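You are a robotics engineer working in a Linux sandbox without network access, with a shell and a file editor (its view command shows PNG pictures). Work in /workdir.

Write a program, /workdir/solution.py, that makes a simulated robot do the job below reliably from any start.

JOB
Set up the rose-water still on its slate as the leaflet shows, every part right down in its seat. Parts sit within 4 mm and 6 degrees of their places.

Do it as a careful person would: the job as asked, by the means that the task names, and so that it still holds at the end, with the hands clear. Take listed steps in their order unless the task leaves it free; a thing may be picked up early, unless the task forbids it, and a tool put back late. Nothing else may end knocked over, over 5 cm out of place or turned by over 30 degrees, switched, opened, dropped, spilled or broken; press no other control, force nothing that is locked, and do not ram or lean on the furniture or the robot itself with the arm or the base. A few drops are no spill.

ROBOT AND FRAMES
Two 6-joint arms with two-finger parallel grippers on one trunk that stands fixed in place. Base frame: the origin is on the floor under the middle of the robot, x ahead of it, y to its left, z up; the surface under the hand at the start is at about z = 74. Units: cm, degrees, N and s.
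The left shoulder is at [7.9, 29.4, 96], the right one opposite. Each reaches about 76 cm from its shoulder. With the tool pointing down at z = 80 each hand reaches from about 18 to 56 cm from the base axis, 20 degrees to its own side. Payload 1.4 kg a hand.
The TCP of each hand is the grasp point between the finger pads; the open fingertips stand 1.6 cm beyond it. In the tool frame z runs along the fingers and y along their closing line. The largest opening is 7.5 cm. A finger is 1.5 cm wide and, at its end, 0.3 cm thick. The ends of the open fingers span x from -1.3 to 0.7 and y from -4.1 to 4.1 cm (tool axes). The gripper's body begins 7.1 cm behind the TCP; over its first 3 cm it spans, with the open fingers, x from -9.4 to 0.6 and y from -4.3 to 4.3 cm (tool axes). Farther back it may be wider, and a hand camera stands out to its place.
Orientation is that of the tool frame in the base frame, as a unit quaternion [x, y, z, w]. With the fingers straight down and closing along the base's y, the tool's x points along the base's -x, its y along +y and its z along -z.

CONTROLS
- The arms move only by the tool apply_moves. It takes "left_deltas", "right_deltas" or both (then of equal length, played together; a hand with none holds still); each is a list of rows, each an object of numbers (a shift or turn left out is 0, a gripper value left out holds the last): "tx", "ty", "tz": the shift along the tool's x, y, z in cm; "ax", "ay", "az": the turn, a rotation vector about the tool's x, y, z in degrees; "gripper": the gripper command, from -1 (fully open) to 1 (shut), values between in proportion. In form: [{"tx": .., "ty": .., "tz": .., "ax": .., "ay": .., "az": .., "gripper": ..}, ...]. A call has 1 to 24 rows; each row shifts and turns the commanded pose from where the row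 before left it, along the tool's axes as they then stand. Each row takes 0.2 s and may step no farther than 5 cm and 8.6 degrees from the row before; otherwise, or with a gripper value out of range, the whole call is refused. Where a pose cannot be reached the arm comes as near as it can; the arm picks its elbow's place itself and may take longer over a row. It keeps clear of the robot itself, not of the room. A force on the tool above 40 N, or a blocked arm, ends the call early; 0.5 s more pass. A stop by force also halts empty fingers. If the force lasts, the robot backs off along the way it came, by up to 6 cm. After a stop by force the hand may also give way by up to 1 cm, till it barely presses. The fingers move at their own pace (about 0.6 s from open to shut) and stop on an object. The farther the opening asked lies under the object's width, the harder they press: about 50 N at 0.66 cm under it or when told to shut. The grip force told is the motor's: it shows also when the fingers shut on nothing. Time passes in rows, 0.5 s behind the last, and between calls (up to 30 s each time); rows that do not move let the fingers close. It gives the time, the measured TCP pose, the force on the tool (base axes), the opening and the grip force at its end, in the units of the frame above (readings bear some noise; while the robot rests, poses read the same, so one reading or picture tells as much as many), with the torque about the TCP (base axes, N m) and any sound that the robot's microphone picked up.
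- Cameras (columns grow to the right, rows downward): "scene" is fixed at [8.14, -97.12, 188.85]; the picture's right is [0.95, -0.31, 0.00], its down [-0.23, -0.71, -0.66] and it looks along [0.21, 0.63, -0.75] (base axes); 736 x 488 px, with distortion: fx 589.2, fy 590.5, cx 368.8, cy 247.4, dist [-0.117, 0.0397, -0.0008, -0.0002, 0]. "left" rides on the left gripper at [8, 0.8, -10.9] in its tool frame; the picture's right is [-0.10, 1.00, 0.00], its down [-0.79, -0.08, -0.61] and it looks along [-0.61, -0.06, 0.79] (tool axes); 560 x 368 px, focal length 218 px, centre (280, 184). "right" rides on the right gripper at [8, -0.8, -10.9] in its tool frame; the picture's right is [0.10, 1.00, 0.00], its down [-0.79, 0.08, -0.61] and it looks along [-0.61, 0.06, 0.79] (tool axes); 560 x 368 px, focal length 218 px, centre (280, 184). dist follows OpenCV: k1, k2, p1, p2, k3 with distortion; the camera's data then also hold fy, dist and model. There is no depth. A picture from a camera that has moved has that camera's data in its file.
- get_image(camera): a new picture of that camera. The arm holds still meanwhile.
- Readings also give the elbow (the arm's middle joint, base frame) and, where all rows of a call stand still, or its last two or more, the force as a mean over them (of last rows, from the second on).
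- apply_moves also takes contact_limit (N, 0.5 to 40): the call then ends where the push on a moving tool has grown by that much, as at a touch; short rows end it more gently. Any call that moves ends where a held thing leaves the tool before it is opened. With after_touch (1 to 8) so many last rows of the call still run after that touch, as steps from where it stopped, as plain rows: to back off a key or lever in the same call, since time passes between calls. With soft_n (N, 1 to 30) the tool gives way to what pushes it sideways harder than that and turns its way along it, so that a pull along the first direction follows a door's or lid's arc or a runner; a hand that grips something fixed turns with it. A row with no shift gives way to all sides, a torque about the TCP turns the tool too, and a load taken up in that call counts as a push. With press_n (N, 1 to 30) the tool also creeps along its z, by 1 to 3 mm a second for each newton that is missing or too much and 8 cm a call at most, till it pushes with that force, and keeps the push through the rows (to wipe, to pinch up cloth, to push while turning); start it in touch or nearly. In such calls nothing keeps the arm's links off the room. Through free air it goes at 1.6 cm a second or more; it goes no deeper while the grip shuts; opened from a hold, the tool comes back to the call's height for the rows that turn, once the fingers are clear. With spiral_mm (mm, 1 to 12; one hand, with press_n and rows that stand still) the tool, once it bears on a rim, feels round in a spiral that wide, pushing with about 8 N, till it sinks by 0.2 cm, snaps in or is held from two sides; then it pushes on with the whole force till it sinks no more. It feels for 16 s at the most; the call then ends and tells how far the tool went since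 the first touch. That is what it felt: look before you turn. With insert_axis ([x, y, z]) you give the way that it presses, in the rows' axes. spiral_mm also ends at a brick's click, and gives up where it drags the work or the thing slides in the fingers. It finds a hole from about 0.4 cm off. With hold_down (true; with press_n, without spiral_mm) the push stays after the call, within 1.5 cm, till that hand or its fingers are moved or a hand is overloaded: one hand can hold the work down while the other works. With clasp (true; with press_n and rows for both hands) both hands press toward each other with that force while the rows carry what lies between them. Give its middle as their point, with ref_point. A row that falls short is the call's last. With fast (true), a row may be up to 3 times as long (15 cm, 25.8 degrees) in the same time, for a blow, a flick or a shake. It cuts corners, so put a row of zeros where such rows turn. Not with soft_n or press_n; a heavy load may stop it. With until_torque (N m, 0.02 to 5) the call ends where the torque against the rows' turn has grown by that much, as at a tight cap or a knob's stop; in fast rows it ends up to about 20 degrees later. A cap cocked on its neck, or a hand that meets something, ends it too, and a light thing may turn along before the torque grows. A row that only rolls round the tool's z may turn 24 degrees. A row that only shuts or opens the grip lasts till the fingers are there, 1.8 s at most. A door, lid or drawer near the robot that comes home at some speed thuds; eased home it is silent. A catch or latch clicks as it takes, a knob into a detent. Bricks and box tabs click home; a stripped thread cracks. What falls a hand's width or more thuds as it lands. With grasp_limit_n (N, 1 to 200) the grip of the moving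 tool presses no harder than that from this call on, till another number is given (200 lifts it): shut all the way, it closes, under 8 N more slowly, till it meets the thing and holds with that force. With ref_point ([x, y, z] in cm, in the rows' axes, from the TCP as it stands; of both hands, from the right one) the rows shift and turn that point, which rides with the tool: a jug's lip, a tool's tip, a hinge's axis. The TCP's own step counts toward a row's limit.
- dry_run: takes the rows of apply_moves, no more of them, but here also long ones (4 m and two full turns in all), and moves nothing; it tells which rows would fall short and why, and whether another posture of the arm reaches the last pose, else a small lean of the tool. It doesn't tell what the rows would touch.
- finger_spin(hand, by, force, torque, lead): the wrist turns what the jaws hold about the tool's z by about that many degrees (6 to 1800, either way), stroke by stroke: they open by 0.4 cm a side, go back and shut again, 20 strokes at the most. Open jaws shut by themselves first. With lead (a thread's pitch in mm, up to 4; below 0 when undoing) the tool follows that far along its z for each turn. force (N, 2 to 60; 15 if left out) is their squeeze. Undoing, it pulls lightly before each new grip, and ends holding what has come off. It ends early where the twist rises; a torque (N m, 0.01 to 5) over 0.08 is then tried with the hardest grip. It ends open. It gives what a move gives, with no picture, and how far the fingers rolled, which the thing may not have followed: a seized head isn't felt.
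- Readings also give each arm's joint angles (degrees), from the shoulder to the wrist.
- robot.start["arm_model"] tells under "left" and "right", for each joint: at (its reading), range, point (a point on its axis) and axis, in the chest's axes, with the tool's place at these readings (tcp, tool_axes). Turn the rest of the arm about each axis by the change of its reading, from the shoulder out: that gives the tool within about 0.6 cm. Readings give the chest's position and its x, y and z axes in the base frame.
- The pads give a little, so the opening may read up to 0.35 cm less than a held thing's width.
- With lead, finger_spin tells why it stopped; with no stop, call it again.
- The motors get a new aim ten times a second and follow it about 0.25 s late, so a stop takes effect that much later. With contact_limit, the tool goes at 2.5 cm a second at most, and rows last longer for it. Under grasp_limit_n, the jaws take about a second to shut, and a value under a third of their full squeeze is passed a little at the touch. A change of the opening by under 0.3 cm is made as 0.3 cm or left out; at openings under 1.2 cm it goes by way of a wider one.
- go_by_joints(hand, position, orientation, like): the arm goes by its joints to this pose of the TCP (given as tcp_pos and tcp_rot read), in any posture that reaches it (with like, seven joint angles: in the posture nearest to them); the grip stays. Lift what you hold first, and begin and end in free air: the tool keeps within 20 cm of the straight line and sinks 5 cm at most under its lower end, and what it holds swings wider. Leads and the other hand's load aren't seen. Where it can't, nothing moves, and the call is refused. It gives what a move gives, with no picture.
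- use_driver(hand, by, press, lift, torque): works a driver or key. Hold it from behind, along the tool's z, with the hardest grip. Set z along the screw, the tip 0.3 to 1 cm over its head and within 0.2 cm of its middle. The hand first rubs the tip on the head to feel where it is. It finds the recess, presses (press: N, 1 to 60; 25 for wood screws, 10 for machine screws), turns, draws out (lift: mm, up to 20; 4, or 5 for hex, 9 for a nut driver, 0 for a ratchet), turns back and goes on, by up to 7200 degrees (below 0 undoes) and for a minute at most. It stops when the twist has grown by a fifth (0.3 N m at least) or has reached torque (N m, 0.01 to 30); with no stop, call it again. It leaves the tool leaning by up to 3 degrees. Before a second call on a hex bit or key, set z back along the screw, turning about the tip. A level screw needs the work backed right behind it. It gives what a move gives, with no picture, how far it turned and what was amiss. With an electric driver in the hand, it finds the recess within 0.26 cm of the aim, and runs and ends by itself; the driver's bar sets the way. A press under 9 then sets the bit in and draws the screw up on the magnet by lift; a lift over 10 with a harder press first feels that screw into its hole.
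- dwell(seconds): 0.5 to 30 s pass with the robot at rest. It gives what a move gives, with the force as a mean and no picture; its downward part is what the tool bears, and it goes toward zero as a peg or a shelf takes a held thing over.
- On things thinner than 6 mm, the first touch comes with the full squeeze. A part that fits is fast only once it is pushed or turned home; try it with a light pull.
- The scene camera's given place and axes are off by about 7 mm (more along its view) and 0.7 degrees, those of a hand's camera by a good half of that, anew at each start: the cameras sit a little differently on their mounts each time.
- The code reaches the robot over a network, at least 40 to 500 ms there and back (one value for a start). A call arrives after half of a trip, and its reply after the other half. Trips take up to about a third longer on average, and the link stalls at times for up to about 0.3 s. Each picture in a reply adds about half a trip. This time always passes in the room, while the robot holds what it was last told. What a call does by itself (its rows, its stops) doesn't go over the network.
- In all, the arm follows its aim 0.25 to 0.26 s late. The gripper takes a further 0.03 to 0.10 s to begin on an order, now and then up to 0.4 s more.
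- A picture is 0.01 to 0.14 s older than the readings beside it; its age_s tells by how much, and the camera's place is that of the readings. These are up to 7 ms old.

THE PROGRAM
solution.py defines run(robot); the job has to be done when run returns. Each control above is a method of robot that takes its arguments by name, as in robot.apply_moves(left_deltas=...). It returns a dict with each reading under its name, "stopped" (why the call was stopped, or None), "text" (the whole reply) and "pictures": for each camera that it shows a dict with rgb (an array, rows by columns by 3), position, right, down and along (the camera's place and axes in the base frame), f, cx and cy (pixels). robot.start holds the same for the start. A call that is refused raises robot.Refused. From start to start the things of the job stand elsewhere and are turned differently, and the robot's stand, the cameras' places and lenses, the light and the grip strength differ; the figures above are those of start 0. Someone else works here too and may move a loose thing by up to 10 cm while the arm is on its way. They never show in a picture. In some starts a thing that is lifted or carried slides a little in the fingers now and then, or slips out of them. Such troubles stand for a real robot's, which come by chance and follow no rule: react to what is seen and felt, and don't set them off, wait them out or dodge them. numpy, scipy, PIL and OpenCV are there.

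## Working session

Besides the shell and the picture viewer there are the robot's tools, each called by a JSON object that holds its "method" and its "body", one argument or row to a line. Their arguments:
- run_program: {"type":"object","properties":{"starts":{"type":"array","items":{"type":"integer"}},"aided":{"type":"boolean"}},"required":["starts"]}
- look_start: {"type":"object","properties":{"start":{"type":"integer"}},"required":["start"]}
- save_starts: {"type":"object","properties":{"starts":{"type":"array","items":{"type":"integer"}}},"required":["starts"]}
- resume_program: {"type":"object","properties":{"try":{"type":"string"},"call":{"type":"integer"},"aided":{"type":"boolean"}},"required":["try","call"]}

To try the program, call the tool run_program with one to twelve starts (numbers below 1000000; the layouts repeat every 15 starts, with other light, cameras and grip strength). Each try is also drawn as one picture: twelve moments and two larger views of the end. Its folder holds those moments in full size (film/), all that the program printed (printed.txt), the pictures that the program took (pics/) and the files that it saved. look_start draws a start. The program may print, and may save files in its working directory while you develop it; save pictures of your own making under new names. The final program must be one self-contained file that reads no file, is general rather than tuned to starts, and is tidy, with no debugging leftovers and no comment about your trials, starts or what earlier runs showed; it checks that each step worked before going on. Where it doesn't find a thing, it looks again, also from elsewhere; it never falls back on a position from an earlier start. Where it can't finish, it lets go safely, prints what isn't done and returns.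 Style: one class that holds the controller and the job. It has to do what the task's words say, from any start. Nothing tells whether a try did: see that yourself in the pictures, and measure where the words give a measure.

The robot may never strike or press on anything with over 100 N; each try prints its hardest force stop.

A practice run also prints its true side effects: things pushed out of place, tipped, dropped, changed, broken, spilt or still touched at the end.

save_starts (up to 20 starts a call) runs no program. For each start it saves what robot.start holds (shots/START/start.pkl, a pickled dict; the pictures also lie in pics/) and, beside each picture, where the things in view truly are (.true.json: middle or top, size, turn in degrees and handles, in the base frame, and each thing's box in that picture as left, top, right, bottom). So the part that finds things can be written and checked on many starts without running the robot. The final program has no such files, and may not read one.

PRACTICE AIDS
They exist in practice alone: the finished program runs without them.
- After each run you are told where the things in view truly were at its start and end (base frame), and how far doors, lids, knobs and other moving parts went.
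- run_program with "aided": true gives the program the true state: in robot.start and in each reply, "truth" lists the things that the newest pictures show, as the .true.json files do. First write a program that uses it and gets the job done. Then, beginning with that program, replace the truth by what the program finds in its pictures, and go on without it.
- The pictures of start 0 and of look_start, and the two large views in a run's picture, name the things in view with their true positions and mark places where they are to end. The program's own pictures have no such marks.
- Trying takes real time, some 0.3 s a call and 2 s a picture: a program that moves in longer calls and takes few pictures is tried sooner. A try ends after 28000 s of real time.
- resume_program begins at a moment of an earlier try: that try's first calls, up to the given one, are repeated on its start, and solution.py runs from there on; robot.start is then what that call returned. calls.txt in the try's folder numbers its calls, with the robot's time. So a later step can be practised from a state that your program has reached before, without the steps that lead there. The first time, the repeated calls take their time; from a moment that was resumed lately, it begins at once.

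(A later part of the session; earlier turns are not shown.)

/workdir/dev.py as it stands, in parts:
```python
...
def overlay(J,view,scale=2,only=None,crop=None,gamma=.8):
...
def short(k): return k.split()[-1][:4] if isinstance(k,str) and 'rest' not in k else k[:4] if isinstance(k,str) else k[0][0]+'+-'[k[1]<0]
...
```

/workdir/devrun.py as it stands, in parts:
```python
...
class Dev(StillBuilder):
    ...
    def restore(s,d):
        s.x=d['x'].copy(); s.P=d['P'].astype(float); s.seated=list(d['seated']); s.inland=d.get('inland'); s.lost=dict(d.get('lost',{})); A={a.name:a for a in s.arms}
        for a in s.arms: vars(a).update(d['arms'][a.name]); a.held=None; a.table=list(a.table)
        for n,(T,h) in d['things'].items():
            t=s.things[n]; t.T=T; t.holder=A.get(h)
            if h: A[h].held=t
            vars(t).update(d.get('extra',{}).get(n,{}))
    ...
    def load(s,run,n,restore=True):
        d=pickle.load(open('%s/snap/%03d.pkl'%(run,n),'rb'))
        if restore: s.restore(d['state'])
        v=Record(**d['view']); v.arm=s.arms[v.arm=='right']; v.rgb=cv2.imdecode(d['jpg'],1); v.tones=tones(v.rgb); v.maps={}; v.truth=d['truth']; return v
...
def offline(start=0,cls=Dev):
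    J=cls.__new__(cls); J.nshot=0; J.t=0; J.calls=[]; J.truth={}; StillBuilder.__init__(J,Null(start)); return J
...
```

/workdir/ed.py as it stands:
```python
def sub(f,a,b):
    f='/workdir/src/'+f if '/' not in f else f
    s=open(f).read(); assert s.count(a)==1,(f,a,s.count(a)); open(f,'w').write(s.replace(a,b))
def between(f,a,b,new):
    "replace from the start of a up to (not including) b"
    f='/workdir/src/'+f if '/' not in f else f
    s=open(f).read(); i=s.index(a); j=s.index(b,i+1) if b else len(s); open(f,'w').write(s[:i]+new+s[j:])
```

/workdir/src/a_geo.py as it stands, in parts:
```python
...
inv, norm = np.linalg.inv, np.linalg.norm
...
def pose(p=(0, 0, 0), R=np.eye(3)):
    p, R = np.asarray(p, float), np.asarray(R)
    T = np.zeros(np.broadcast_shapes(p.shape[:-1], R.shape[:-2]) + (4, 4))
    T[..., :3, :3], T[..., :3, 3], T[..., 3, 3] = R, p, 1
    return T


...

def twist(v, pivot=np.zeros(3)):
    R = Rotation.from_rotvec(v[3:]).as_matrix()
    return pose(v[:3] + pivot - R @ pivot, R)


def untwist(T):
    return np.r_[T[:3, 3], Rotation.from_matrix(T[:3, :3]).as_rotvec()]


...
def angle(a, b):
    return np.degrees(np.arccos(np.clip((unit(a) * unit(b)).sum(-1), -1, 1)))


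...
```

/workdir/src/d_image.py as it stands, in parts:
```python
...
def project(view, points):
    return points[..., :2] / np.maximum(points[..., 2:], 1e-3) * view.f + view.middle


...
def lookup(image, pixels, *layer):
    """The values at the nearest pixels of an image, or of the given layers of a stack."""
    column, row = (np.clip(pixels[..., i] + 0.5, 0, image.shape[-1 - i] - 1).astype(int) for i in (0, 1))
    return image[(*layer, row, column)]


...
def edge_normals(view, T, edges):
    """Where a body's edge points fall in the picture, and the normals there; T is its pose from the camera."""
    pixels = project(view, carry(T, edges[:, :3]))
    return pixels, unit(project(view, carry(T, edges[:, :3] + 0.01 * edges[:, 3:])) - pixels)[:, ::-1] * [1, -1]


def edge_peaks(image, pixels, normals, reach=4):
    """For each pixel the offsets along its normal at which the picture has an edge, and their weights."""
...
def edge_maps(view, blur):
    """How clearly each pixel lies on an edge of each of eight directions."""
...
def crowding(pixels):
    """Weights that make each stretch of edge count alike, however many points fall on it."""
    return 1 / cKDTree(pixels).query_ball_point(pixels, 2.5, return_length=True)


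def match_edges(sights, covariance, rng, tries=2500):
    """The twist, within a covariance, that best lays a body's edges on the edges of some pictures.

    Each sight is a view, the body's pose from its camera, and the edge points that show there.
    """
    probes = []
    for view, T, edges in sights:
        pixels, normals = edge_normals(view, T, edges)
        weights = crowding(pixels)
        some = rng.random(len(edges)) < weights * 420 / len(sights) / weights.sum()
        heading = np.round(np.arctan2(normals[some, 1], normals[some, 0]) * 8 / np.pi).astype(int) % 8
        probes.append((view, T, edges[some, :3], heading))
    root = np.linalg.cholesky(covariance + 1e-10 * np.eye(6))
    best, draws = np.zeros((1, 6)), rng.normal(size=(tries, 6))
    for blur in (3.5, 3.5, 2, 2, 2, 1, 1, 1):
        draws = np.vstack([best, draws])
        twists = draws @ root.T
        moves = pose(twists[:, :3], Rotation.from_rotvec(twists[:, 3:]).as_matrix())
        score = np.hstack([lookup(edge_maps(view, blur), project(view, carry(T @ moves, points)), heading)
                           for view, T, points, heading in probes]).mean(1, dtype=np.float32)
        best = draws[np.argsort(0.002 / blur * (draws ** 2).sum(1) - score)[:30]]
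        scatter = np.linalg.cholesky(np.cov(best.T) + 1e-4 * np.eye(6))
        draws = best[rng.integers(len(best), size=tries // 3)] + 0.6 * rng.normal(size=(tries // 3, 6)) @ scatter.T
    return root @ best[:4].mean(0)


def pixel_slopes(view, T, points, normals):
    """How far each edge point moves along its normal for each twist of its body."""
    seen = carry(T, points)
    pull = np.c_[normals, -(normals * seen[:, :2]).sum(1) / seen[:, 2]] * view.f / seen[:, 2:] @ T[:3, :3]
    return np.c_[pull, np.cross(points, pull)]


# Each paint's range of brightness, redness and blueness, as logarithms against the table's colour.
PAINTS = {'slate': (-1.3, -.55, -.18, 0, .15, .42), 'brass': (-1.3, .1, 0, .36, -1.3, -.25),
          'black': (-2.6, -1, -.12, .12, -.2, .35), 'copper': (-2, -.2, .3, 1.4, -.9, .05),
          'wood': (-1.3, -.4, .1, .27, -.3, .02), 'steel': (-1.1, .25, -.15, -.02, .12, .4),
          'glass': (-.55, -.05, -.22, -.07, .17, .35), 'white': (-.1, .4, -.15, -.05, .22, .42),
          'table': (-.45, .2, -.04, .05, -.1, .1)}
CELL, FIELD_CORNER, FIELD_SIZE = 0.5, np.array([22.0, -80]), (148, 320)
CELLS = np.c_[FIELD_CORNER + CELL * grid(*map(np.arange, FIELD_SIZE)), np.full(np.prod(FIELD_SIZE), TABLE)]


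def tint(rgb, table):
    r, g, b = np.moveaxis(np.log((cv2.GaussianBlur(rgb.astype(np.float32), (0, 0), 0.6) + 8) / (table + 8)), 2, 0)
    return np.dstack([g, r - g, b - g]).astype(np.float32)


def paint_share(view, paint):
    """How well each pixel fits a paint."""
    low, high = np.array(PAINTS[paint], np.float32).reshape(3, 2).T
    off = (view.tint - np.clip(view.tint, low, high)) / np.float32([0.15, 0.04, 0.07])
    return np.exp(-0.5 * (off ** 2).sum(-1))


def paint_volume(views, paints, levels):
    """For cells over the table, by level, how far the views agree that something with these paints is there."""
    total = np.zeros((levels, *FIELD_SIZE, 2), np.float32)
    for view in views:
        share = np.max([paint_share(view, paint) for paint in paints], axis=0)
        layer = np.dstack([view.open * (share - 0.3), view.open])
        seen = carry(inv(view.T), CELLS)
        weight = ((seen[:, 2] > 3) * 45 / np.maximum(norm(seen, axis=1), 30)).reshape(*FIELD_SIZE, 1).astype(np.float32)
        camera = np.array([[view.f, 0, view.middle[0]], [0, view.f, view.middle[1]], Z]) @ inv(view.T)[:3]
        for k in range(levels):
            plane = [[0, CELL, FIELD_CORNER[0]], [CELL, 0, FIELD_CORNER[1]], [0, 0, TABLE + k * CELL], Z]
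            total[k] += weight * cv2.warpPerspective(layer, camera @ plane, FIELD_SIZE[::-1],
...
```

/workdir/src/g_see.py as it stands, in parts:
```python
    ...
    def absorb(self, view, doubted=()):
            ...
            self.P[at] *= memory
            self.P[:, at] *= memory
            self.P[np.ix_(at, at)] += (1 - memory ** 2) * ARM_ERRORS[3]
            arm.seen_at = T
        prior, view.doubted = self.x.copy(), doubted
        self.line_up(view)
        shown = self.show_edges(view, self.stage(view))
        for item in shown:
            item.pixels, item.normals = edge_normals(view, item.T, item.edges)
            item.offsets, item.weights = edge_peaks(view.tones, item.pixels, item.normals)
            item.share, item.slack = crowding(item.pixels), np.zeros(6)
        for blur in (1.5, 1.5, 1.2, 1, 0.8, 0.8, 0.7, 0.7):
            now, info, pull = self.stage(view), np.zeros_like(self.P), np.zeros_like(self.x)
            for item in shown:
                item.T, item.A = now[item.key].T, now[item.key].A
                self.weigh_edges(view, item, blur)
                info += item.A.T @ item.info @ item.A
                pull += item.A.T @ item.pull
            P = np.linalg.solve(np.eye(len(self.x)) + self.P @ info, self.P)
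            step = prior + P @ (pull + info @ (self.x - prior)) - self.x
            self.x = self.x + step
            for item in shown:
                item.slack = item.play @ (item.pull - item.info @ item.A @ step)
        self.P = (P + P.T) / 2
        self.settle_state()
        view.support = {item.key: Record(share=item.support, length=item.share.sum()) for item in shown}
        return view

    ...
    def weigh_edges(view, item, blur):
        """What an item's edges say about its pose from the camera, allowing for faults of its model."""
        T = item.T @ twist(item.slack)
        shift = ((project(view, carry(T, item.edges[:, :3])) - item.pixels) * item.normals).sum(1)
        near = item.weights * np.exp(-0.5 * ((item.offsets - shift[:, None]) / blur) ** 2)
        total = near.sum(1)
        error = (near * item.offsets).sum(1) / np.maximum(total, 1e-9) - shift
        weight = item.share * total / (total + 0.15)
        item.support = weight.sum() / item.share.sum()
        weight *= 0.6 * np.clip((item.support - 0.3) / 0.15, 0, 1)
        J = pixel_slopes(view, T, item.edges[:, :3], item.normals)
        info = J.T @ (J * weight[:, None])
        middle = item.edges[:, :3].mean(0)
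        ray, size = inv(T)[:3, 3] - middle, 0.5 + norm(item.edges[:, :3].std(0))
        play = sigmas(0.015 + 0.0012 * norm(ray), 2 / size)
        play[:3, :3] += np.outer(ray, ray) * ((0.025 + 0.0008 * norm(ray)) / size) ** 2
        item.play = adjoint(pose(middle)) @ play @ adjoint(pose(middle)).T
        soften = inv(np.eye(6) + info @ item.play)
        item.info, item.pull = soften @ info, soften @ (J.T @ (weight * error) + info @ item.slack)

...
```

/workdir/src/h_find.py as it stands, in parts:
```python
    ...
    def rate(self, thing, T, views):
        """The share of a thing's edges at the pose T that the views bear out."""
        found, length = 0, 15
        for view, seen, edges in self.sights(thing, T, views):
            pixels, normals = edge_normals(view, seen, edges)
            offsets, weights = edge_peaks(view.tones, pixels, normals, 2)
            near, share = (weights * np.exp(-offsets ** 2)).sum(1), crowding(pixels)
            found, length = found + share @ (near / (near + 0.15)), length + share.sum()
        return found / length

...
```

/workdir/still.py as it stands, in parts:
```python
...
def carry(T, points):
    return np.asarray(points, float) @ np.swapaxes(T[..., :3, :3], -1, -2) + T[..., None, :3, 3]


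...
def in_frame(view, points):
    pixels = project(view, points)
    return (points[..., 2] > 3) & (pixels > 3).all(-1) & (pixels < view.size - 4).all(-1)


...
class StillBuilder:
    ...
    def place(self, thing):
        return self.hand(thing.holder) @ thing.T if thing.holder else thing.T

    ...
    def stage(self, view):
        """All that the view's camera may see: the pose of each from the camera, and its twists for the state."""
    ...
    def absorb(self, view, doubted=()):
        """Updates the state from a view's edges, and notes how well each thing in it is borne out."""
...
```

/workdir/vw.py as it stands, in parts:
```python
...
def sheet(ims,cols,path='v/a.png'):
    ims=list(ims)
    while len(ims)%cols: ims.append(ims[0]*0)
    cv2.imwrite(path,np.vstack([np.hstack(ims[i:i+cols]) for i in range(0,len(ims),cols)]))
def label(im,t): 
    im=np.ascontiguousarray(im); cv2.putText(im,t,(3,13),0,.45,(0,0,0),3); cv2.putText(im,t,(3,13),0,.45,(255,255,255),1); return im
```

```bash
cd /workdir && grep -v "^ look [0-9]* [lr]  *$" runs/020_start18/log.txt | grep -A22 "INSERT black tripod" | cut -c1-150 | head -24;  echo ...; grep -v "^ look [0-9]* [lr]  *$" runs/020_start18/log.txt | grep -A14 "PICK cooling" | cut -c1-300 | head -20; echo ...;  grep -v "^ look [0-9]* [lr]  *$" runs/020_start18/log.txt | grep -A26 "INSERT dial" | cut -c1-150
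```

```text
INSERT black tripod
 look 87 r 0.49/408 off [-0.42 -0.11 10.82] tilt 0.5 true c[54.6, 1.3, 92.5] foot 86.4 tilt 1
 look 88 l 0.64/49 off [-0.39  0.03 10.73] tilt 0.6 true c[54.6, 1.3, 92.4] foot 86.4 tilt 1
  glide err [0.16 0.06 0.2 ] 0.3 off [0.16 0.02 2.7 ] tilt 0.1
  glide err [-0.01  0.01 -0.12] 0.2 off [-0.03 -0.02  1.47] tilt 0.2
 look 89 r 0.47/403 off [0.06 0.09 1.49] tilt 0.3 true c[55.0, 1.5, 83.1] foot 77.1 tilt 1
 look 90 l 0.59/87 off [0.12 0.2  1.42] tilt 0.3 true c[55.0, 1.5, 83.1] foot 77.1 tilt 1
  glide err [-0.04 -0.   -0.25] 0.3 off [-0.09  0.01  0.83] tilt 0.4
  glide err [0.27 0.27 0.52] 1.1 off [0.42 0.39 0.55] tilt 1.0
 look 91 r 0.48/402 off [0.45 0.36 0.66] tilt 1.0 true c[55.3, 1.7, 82.4] foot 76.3 tilt 1
 look 92 l 0.61/92 off [0.48 0.41 0.64] tilt 1.0 true c[55.3, 1.7, 82.4] foot 76.3 tilt 1
  glide err [0.8  0.63 0.9 ] 2.4 off [0.49 0.3  0.78] tilt 2.2
 look 93 r 0.48/402 off [0.46 0.26 0.79] tilt 2.2 true c[55.2, 1.6, 82.4] foot 76.2 tilt 2
 look 94 l 0.62/93 off [0.51 0.34 0.75] tilt 2.3 true c[55.2, 1.6, 82.4] foot 76.2 tilt 2
  glide err [ 0.06 -0.2  -0.08] 0.4 off [ 0.12 -0.23  2.45] tilt 0.2
  glide err [-0.11 -0.   -0.01] 0.4 off [-0.12  0.01  1.58] tilt 0.2
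 look 95 r 0.48/405 off [-0.02 -0.11  1.64] tilt 0.2 true c[54.9, 1.1, 83.4] foot 77.4 tilt 1
 look 96 l 0.62/88 off [-0.02 -0.1   1.63] tilt 0.1 true c[54.9, 1.1, 83.4] foot 77.4 tilt 1
  glide err [0.18 0.04 0.17] 0.5 off [0.22 0.1  1.27] tilt 0.4
  glide err [0.29 0.33 0.57] 0.9 off [0.41 0.45 0.59] tilt 0.8
 look 97 r 0.48/402 off [0.48 0.4  0.67] tilt 0.9 true c[55.3, 1.6, 82.4] foot 76.4 tilt 1
 look 98 l 0.59/91 off [0.49 0.43 0.66] tilt 0.9 true c[55.3, 1.6, 82.4] foot 76.4 tilt 1
  glide err [0.87 0.58 0.93] 2.5 off [0.58 0.24 0.84] tilt 2.4
--
...
PICK cooling coil right cost 1.0 pitch 45 staged 1 t=821
 look 192 r 0.62/255  true c[67.2, -46.8, 78.3] foot 71.5 tilt 126
  glide err [ 0.47 -0.21  0.4 ] 0.6 
 look 193 r 0.65/276  true c[67.2, -46.8, 78.3] foot 71.5 tilt 126
  glide err [ 0.06 -0.02 -0.01] 0.4 
 look 194 r 0.40/283  true c[67.2, -46.8, 78.3] foot 71.5 tilt 126
 look 195 r 0.65/283  true c[67.2, -46.8, 78.3] foot 71.5 tilt 126
  glide err [-0.08 -0.   -0.13] 0.4 
  glide err [-0.33  0.12 -0.66] 1.1 
 look 196 r 0.64/278  true c[66.6, -46.5, 81.3] foot 74.4 tilt 126
 width 0.84 gap 0.86
SET_DOWN cooling coil [ 38.42 -37.81  81.53] [-0.41 -0.71 -0.57]
 look 197 r 0.64/269  true c[37.8, -41.8, 82.4] foot 75.1 tilt 125
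  glide err [-0.24  0.02 -0.4 ] 0.9 
  glide err [ 0.17 -0.01  0.13] 0.6 
--
PICK cooling coil right cost 0.1 pitch 28 staged 1 t=915
 look 203 r 0.63/251  true c[40.0, -49.1, 78.3] foot 70.8 tilt 127
  glide err [-0.03  0.01  0.06] 0.4 
 look 204 r 0.63/278  true c[40.0, -49.1, 78.3] foot 70.8 tilt 127
...
INSERT dial thermometer
 look 265 l 0.68/59 off [-0.33 -0.16  4.06] tilt 1.6 true c[54.3, 17.2, 110.8] foot 109.1 tilt 3
 look 266 r 0.54/9 off [-0.35 -0.1   3.98] tilt 1.8 true c[54.3, 17.3, 110.8] foot 109.1 tilt 3 boil:0.25/21
  glide err [-0.   -0.04 -0.07] 0.1 off [-0.01 -0.03  3.13] tilt 0.1
  glide err [-0.13  0.04  0.01] 0.1 off [-0.13  0.04  2.31] tilt 0.1
 look 267 l 0.65/55 off [-0.26  0.04  2.34] tilt 0.4 true c[54.5, 17.5, 109.0] foot 107.4 tilt 1
 look 268 r 0.64/9 off [-0.28  0.04  2.34] tilt 0.4 true c[54.5, 17.5, 109.0] foot 107.4 tilt 1
  glide err [-0.01  0.12 -0.07] 0.2 off [-0.01  0.11  1.72] tilt 0.2
  glide err [0.03 0.01 0.26] 0.8 off [ 0.06 -0.01  0.96] tilt 0.7
 look 269 l 0.63/58 off [0.02 0.01 1.06] tilt 0.8 true c[54.8, 17.5, 107.7] foot 106.2 tilt 0
 look 270 r 0.59/8 off [0.01 0.01 1.07] tilt 0.8 true c[54.8, 17.5, 107.7] foot 106.2 tilt 0
  glide err [ 0.   -0.07  0.3 ] 1.2 off [ 0.06 -0.09 -0.11] tilt 1.1
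  glide err [-0.05 -0.01 -0.22] 0.2 off [ 0.06 -0.09 -0.11] tilt 1.1
 look 271 l 0.43/44 off [0.11 0.07 0.83] tilt 2.0 true c[54.8, 17.4, 106.6] foot 105.0 tilt 0
 look 272 r 0.32/14 off [0.11 0.07 0.84] tilt 2.0 true c[54.8, 17.4, 106.6] foot 105.0 tilt 0
 look 273 l 0.46/41 off [0.13 0.14 0.86] tilt 1.9 true c[54.8, 17.4, 106.6] foot 105.0 tilt 0
 look 274 r 0.31/15 off [0.13 0.14 0.86] tilt 1.9 true c[54.8, 17.4, 106.6] foot 105.0 tilt 0
DONE dial thermometer off [0.13 0.14 0.86] tilt 1.9
PICK dial thermometer left cost 0.1 pitch 43 staged 0 t=1261
 look 275 l 0.41/39  true c[54.8, 17.4, 106.6] foot 105.0 tilt 0
 look 276 l 0.38/48  true c[54.8, 17.4, 106.6] foot 105.0 tilt 0
  glide err [-0.   -0.12  0.26] 0.5 
 look 277 l 0.46/49  true c[54.8, 17.4, 106.6] foot 105.0 tilt 0
  glide err [0.02 0.05 0.02] 0.1 
 look 278 l 0.13/60  true c[54.8, 17.4, 106.6] foot 105.0 tilt 0 ther:0.13/60
 look 279 l 0.35/43  true c[54.8, 17.4, 106.6] foot 105.0 tilt 0
  glide err [0.04 0.01 0.03] 0.2 
```

```bash
cd /workdir && cat > t27.py <<'E'
"overlay crops: run:snap:thing:span ... (overlay only, or with + also plain)"
from devrun import *
J=offline(0); ims=[]; N={short(n):n for n in J.things}
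for a in sys.argv[1:]:
    run,n,name,span=a.rstrip('+').split(':'); v=J.load('runs/'+run.replace('_','_start'),int(n)); th=J.things[N[name]]; J.absorb(v,[th.name])
    c=carry(J.place(th),[th.body.centre])[0]
    ims+=[vw.label(overlay(J,v,400,only=o,crop=(c,float(span))),a) for o in ([[]] if a[-1]=='+' else [])+[None]]
vw.sheet(ims,4)
E
python3 t27.py 020_20:58:bott:14 020_20:59:bott:14+ 020_20:60:bott:14 020_18:271:ther:9+ 020_18:91:trip:22 020_18:92:trip:20 020_20:215:hold:8+ 020_20:216:hold:8 020_18:272:ther:9
```

```text
(no output)
```

View /workdir/v/a.png

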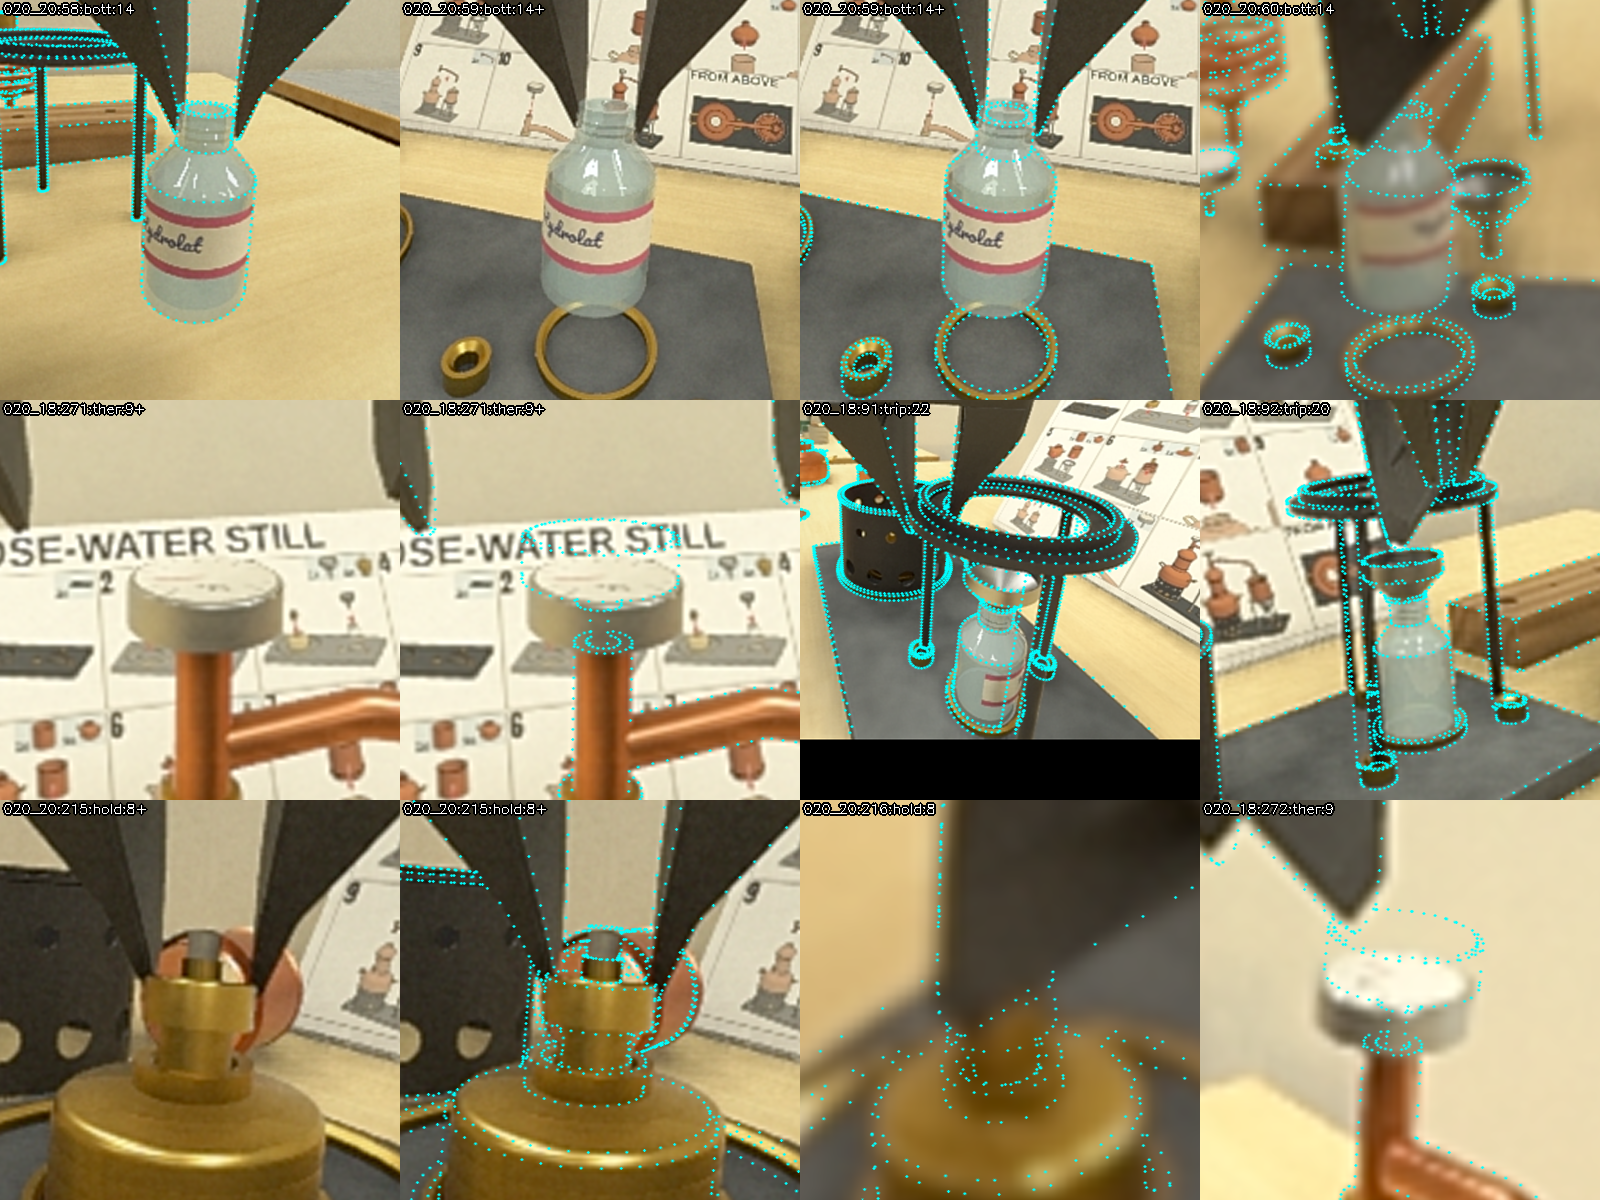

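```bash
cd /workdir && grep "SEARCH" runs/020_start23/log.txt | cut -c1-420 | tail -12; cat > t28.py <<'E'
"crops round a point in all views of a range: run a b x y z span"
from devrun import *
J=offline(0); run='runs/'+sys.argv[1].replace('_','_start'); a,b=map(int,sys.argv[2:4]); c=np.array(list(map(float,sys.argv[4:7]))); ims=[]
for n in range(a,b+1):
    v=J.load(run,n,restore=False); J.restore(pickle.load(open(run+'/snap/%03d.pkl'%(b+1),'rb'))['state']); J.stage(v)
    if in_frame(v,carry(inv(v.T),[c]))[0]: ims.append(vw.label(overlay(J,v,260,only=[],crop=(c,float(sys.argv[7]))),'%d %s d%d'%(n,v.arm.name[0],norm(v.T[:3,3]-c))))
vw.sheet(ims[:18],6)
E
python3 t28.py 020_23 1 28 76.1 -39.6 75.3 22
```

```text
SEARCH [ 72. -30.  74.] True [('cone', [77.7, -39.4, 77.6], 179, 0.24, 0.09, False), ('cone', [78.3, -37.7, 74.3], 62, 0.24, 0.14, False), ('cone', [76.3, -39.6, 74.3], 62, 0.23, 0.08, False), ('cone', [80.0, -39.0, 74.2], 62, 0.19, 0.12, False), ('cone', [77.1, -40.0, 73.9], 0, 0.19, 0.1, False), ('cone', [78.6, -42.3, 74.4], 62, 0.16, 0.14, False)] ['steel drip cone']
SEARCH None True [('cone', [62.2, -65.8, 74.4], 62, 0.3, 0.12, False), ('cone', [69.7, -65.7, 74.3], 62, 0.28, 0.11, False), ('cone', [54.2, -65.2, 74.3], 62, 0.27, 0.1, False), ('cone', [50.0, -67.0, 74.4], 62, 0.26, 0.12, False), ('cone', [65.1, -65.5, 74.2], 62, 0.26, 0.15, False), ('cone', [73.0, -68.6, 74.4], 62, 0.26, 0.11, False)] ['steel drip cone']
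SEARCH [72. 30. 74.] True [('cone', [80.3, 18.6, 74.4], 62, 0.12, 0.13, False), ('cone', [79.0, 24.4, 77.9], 179, 0.11, -0.08, False), ('cone', [68.2, 14.9, 74.3], 62, 0.11, 0.15, False), ('cone', [80.3, 18.5, 74.4], 62, 0.11, 0.13, False), ('cone', [77.9, 15.9, 73.9], 0, 0.1, 0.25, False), ('cone', [81.3, 34.5, 74.4], 62, 0.1, 0.09, False)] ['steel drip cone']
SEARCH None True [('cone', [61.1, -65.3, 74.3], 62, 0.3, 0.13, False), ('cone', [70.1, -65.6, 74.3], 63, 0.29, 0.1, False), ('cone', [51.5, -65.0, 74.3], 62, 0.27, 0.12, False), ('cone', [65.4, -65.6, 74.3], 63, 0.26, 0.11, False), ('cone', [55.1, -65.9, 74.5], 62, 0.25, 0.16, False), ('cone', [76.4, -65.4, 74.2], 62, 0.25, 0.08, False)] ['steel drip cone']
SEARCH [72.  0. 74.] True [('cone', [70.2, 18.3, 74.5], 62, 0.13, 0.08, False), ('cone', [67.6, 8.3, 74.3], 62, 0.12, 0.16, False), ('cone', [68.4, 1.8, 74.3], 62, 0.11, 0.11, False), ('cone', [65.4, 16.1, 74.4], 63, 0.1, 0.11, False), ('cone', [82.0, 8.2, 74.6], 62, 0.1, 0.11, False), ('cone', [68.2, -8.0, 74.4], 62, 0.1, 0.16, False)] ['steel drip cone']
SEARCH None True [('cone', [71.1, -66.0, 74.4], 62, 0.27, 0.14, False), ('cone', [60.9, -65.6, 74.3], 62, 0.27, 0.12, False), ('cone', [50.9, -65.2, 74.3], 61, 0.26, 0.13, False), ('cone', [65.7, -66.0, 74.3], 62, 0.25, 0.13, False), ('cone', [55.1, -66.0, 74.5], 62, 0.25, 0.15, False), ('cone', [76.6, -41.6, 73.8], 0, 0.23, 0.14, False)] ['steel drip cone']
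SEARCH [ 72. -55.  74.] True [('cone', [72.0, -67.3, 74.4], 62, 0.29, 0.08, False), ('cone', [72.8, -67.3, 74.4], 62, 0.28, 0.1, False), ('cone', [79.6, -67.3, 74.4], 62, 0.24, 0.08, False), ('cone', [76.0, -40.9, 74.3], 62, 0.18, 0.1, False), ('cone', [69.6, -67.5, 77.8], 179, 0.16, 0.02, False), ('cone', [78.8, -41.8, 74.3], 63, 0.16, 0.09, False)] ['steel drip cone']
SEARCH None True [('cone', [69.4, -67.1, 74.4], 62, 0.28, 0.11, False), ('cone', [61.5, -66.7, 74.4], 62, 0.27, 0.11, False), ('cone', [51.6, -65.6, 74.3], 62, 0.27, 0.11, False), ('cone', [65.0, -65.5, 74.4], 62, 0.26, 0.11, False), ('cone', [72.7, -68.4, 74.3], 62, 0.26, 0.11, False), ('cone', [55.0, -65.9, 74.5], 62, 0.24, 0.15, False)] ['steel drip cone']
SEARCH [72. 55. 74.] True [('cone', [79.1, 67.6, 74.5], 62, 0.27, 0.08, False), ('cone', [70.0, 67.5, 74.4], 62, 0.23, 0.08, False), ('cone', [75.7, 67.5, 74.4], 62, 0.22, 0.09, False), ('cone', [71.1, 68.9, 74.4], 62, 0.19, 0.09, False), ('cone', [69.3, 69.4, 77.9], 179, 0.17, 0.0, False), ('cone', [76.1, 69.5, 77.8], 179, 0.15, 0.01, False)] ['steel drip cone']
SEARCH None True [('cone', [69.4, -65.4, 74.2], 62, 0.28, 0.14, False), ('cone', [60.9, -65.4, 74.2], 62, 0.27, 0.12, False), ('cone', [51.1, -64.9, 74.3], 62, 0.27, 0.13, False), ('cone', [65.1, -65.6, 74.4], 62, 0.26, 0.13, False), ('cone', [55.5, -66.1, 74.3], 62, 0.24, 0.1, False), ('cone', [72.8, -68.6, 74.4], 62, 0.24, 0.11, False)] ['steel drip cone']
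SEARCH [ 45. -30.  74.] True [('cone', [35.8, -34.6, 74.5], 62, 0.28, 0.13, False), ('cone', [35.2, -30.8, 74.4], 62, 0.27, 0.14, False), ('cone', [35.1, -38.6, 74.4], 62, 0.22, 0.09, False), ('cone', [34.9, -24.3, 74.4], 62, 0.22, 0.06, False), ('cone', [35.8, -20.5, 74.4], 62, 0.21, 0.09, False), ('cone', [35.8, -40.9, 74.4], 62, 0.17, 0.09, False)] ['steel drip cone']
SEARCH None True [('cone', [67.3, -66.5, 74.3], 62, 0.27, 0.09, False), ('cone', [61.3, -65.4, 74.3], 63, 0.27, 0.11, False), ('cone', [51.9, -67.3, 74.4], 62, 0.27, 0.09, False), ('cone', [81.5, 34.5, 74.4], 62, 0.26, 0.13, False), ('cone', [72.8, -68.1, 74.4], 62, 0.25, 0.11, False), ('cone', [79.3, 29.0, 74.4], 62, 0.25, 0.2, False)] ['steel drip cone']
```

View /workdir/v/a.png

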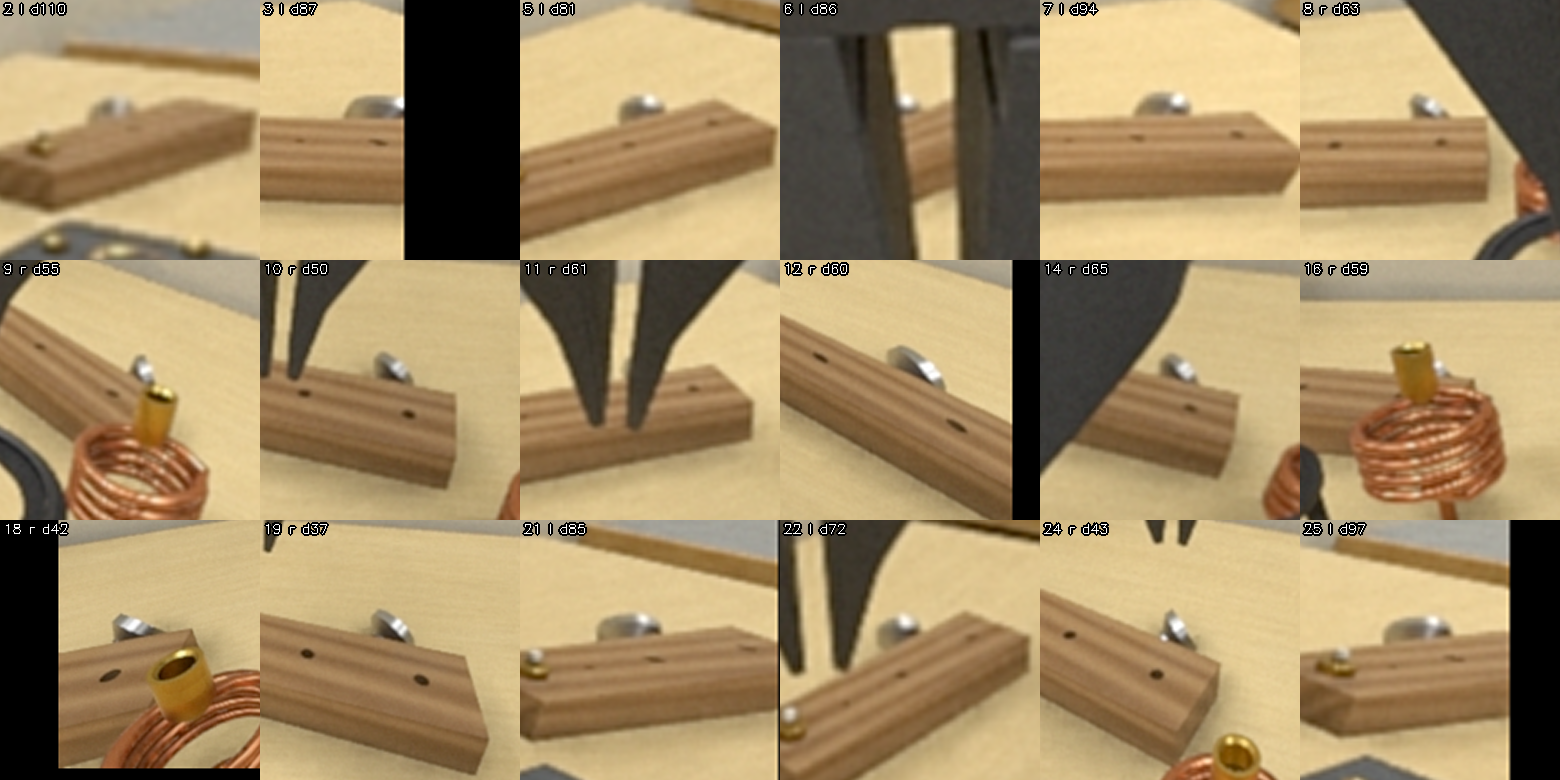

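```bash
cd /workdir && cp -r src old/src_020 && python3 - <<'E'
from ed import *
between('d_image.py',"def match_edges(","# Each paint's",'''def pixel_slopes(view, T, points, normals):
    """How far each edge point moves along its normal for each twist of its body."""
    seen = carry(T, points)
    pull = np.c_[normals, -(normals * seen[:, :2]).sum(1) / seen[:, 2]] * view.f / seen[:, 2:] @ T[:3, :3]
    return np.c_[pull, np.cross(points, pull)]


def trace(view, T, edges):
    """The picture's edges near those of a body at the pose T from the camera."""
    pixels, normals = edge_normals(view, T, edges)
    offsets, weights = edge_peaks(view.tones, pixels, normals)
    return Record(points=edges[:, :3], pixels=pixels, normals=normals, offsets=offsets, weights=weights,
                  share=crowding(pixels))


def edge_errors(view, T, near, blur):
    """For the traced points of a body at T: how far the picture bears each out, its error and its slopes."""
    shift = ((project(view, carry(T, near.points)) - near.pixels) * near.normals).sum(1)
    weights = near.weights * np.exp(-0.5 * ((near.offsets - shift[:, None]) / blur) ** 2)
    total = weights.sum(1)
    error = (weights * near.offsets).sum(1) / np.maximum(total, 1e-9) - shift
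    return near.share * total / (total + 0.15), error, pixel_slopes(view, T, near.points, near.normals)


def scan_edges(sights, covariance, rng, tries):
    """The twist, within a covariance, that roughly lays a body's edges best on those of some pictures."""
    probes = []
    for view, T, edges in sights:
        pixels, normals = edge_normals(view, T, edges)
        weights = crowding(pixels)
        some = rng.random(len(edges)) < weights * 420 / len(sights) / weights.sum()
        heading = np.round(np.arctan2(normals[some, 1], normals[some, 0]) * 8 / np.pi).astype(int) % 8
        probes.append((view, T, edges[some, :3], heading))
    root = np.linalg.cholesky(covariance)
    best, draws = np.zeros((1, 6)), rng.normal(size=(tries, 6))
    for blur in (3.5, 3.5, 2, 2, 2, 1, 1, 1):
        draws = np.vstack([best, draws])
        moves = twist(draws @ root.T)
        score = np.hstack([lookup(edge_maps(view, blur), project(view, carry(T @ moves, points)), heading)
                           for view, T, points, heading in probes]).mean(1, dtype=np.float32)
        best = draws[np.argsort(0.002 / blur * (draws ** 2).sum(1) - score)[:30]]
        scatter = np.linalg.cholesky(np.cov(best.T) + 1e-4 * np.eye(6))
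        draws = best[rng.integers(len(best), size=tries // 3)] + 0.6 * rng.normal(size=(tries // 3, 6)) @ scatter.T
    return root @ best[:4].mean(0)


def match_edges(sights, covariance, rng, tries=2500):
    """The likeliest twist of a body for some pictures: the best fit close by, or a clearly better one farther off.

    Each sight is a view, the body's pose from its camera, and the edge points that show there.
    """
    covariance, fits = covariance + 1e-9 * np.eye(6), []
    for move in (np.zeros(6), scan_edges(sights, covariance, rng, tries)):
        traces = [trace(view, T @ twist(move), edges) for view, T, edges in sights]
        for blur in (1.5, 1.5, 1.2, 1, 0.8, 0.7):
            weight, error, J = map(np.concatenate, zip(*[edge_errors(view, T @ twist(move), near, blur)
                                                         for (view, T, _), near in zip(sights, traces)]))
            move = np.linalg.solve(inv(covariance) + J.T * weight @ J, J.T * weight @ (error + J @ move))
        fits.append((weight.sum() - move @ np.linalg.solve(covariance, move), move))
    return max(fits, key=lambda fit: fit[0])[1]


''')
between('a_geo.py',"def twist(","def untwist(",'''def twist(v, pivot=np.zeros(3)):
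    R = Rotation.from_rotvec(v[..., 3:]).as_matrix()
    return pose(v[..., :3] + pivot - R @ pivot, R)


''')
sub('g_see.py',"""            item.pixels, item.normals = edge_normals(view, item.T, item.edges)
            item.offsets, item.weights = edge_peaks(view.tones, item.pixels, item.normals)
            item.share, item.slack = crowding(item.pixels), np.zeros(6)
""","""            item.near, item.slack = trace(view, item.T, item.edges), np.zeros(6)
""")
sub('g_see.py',"length=item.share.sum())","length=item.near.share.sum())")
between('g_see.py',"        shift = ((project(view, carry(T, item.edges","        info = J.T @ (J * weight",'''        weight, error, J = edge_errors(view, T, item.near, blur)
        item.support = weight.sum() / item.near.share.sum()
        weight *= 0.6 * np.clip((item.support - 0.3) / 0.15, 0, 1)
''')
between('h_find.py',"            pixels, normals = edge_normals(view, seen, edges)","        return found / length",'''            near = trace(view, seen, edges)
            found, length = found + edge_errors(view, seen, near, 0.7)[0].sum(), length + near.share.sum()
''')
E
python3 build.py; cat > t29.py <<'E'
"replay single looks: run:snap:thing"
from devrun import *
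J=offline(0); N={short(n):n for n in J.things}
for a in sys.argv[1:]:
    run,n,name=a.split(':'); out=[]
    for k in range(3):
        v=J.load('runs/'+run.replace('_','_start'),int(n)); th=J.things[N[name]]; T0=J.place(th); t=time.time(); J.absorb(v,[th.name]); T=J.place(th)
        s=v.support[th.name]; out.append('%.2f/%d d%s tilt %.1f'%(s.share,s.length,(T-T0)[:3,3],angle(T[:3,2],Z)))
    print(a,*out,'%.1fs'%(time.time()-t),[o['tilt'] for o in v.truth if o['name']==th.name],sep=' | ')
E
python3 t29.py 020_20:59:bott 020_20:62:bott 020_18:271:ther 020_18:194:coil 020_18:87:trip 017_1:147:coil 020_20:215:hold
```

```text
020_20:59:bott | 0.59/106 d[0.06 0.04 0.05] tilt 1.1 | 0.59/106 d[0.06 0.04 0.05] tilt 1.1 | 0.59/106 d[0.06 0.04 0.05] tilt 1.1 | 0.5s | [1]
020_20:62:bott | 0.61/105 d[-0.02 -0.07 -0.07] tilt 0.6 | 0.61/105 d[-0.02 -0.07 -0.07] tilt 0.6 | 0.61/105 d[-0.02 -0.07 -0.07] tilt 0.6 | 0.3s | [1]
020_18:271:ther | 0.63/37 d[-0.   -0.01 -0.06] tilt 1.0 | 0.63/37 d[-0.   -0.01 -0.06] tilt 1.0 | 0.63/37 d[-0.   -0.01 -0.06] tilt 1.0 | 0.3s | [0]
020_18:194:coil | 0.40/283 d[ 0.01 -0.01 -0.05] tilt 126.3 | 0.40/283 d[ 0.01 -0.01 -0.05] tilt 126.3 | 0.40/283 d[ 0.01 -0.01 -0.05] tilt 126.3 | 0.1s | [126]
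020_18:87:trip | 0.48/405 d[-0.13 -0.05 -0.02] tilt 0.6 | 0.49/404 d[-0.12 -0.05 -0.03] tilt 0.6 | 0.62/388 d[ 0.2  -0.16 -0.12] tilt 0.8 | 0.7s | [1]
017_1:147:coil | 0.65/97 d[-0.06 -0.02 -0.21] tilt 1.9 | 0.65/98 d[-0.06 -0.02 -0.2 ] tilt 1.9 | 0.64/98 d[-0.06 -0.02 -0.21] tilt 1.9 | 0.3s | [0]
020_20:215:hold | 0.49/36 d[-0.08  0.    0.  ] tilt 1.1 | 0.49/36 d[-0.08  0.    0.  ] tilt 1.1 | 0.49/36 d[-0.08  0.    0.  ] tilt 1.1 | 0.3s | [9]
```

```bash
cd /workdir && ls && wc -l src/*.py
```

```text
__pycache__
ba.py
build.py
calib.py
cams005.pkl
colours.pkl
dev.py
devjob.py
devrun.py
ed.py
ex1.py
exlib.py
geo.py
guard.pkl
kin.py
lay.py
models0.py
models1.py
o1.txt
o2.txt
old
pics
pl.py
poses005.pkl
runs
shots
sm.py
solution.py
src
start0
still.py
t1.out
t1.py
t10.py
t11.py
t12.py
t13.py
t14.py
t15.py
t16.py
t17.py
t18.py
t19.py
t2.py
t20.py
t21.py
t22.py
t23.py
t24.py
t25.py
t26.py
t27.py
t28.py
t29.py
t3.py
t4.py
t5.py
t6.py
t7.py
t8.py
t9.py
v
vw.py
  231 src/a_geo.py
   84 src/b_models.py
   85 src/c_arm.py
  198 src/d_image.py
   87 src/e_grips.py
  131 src/f_class.py
  142 src/g_see.py
  228 src/h_find.py
  262 src/i_plan.py
   92 src/j_move.py
  233 src/k_job.py
    3 src/z_run.py
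 1776 total
```

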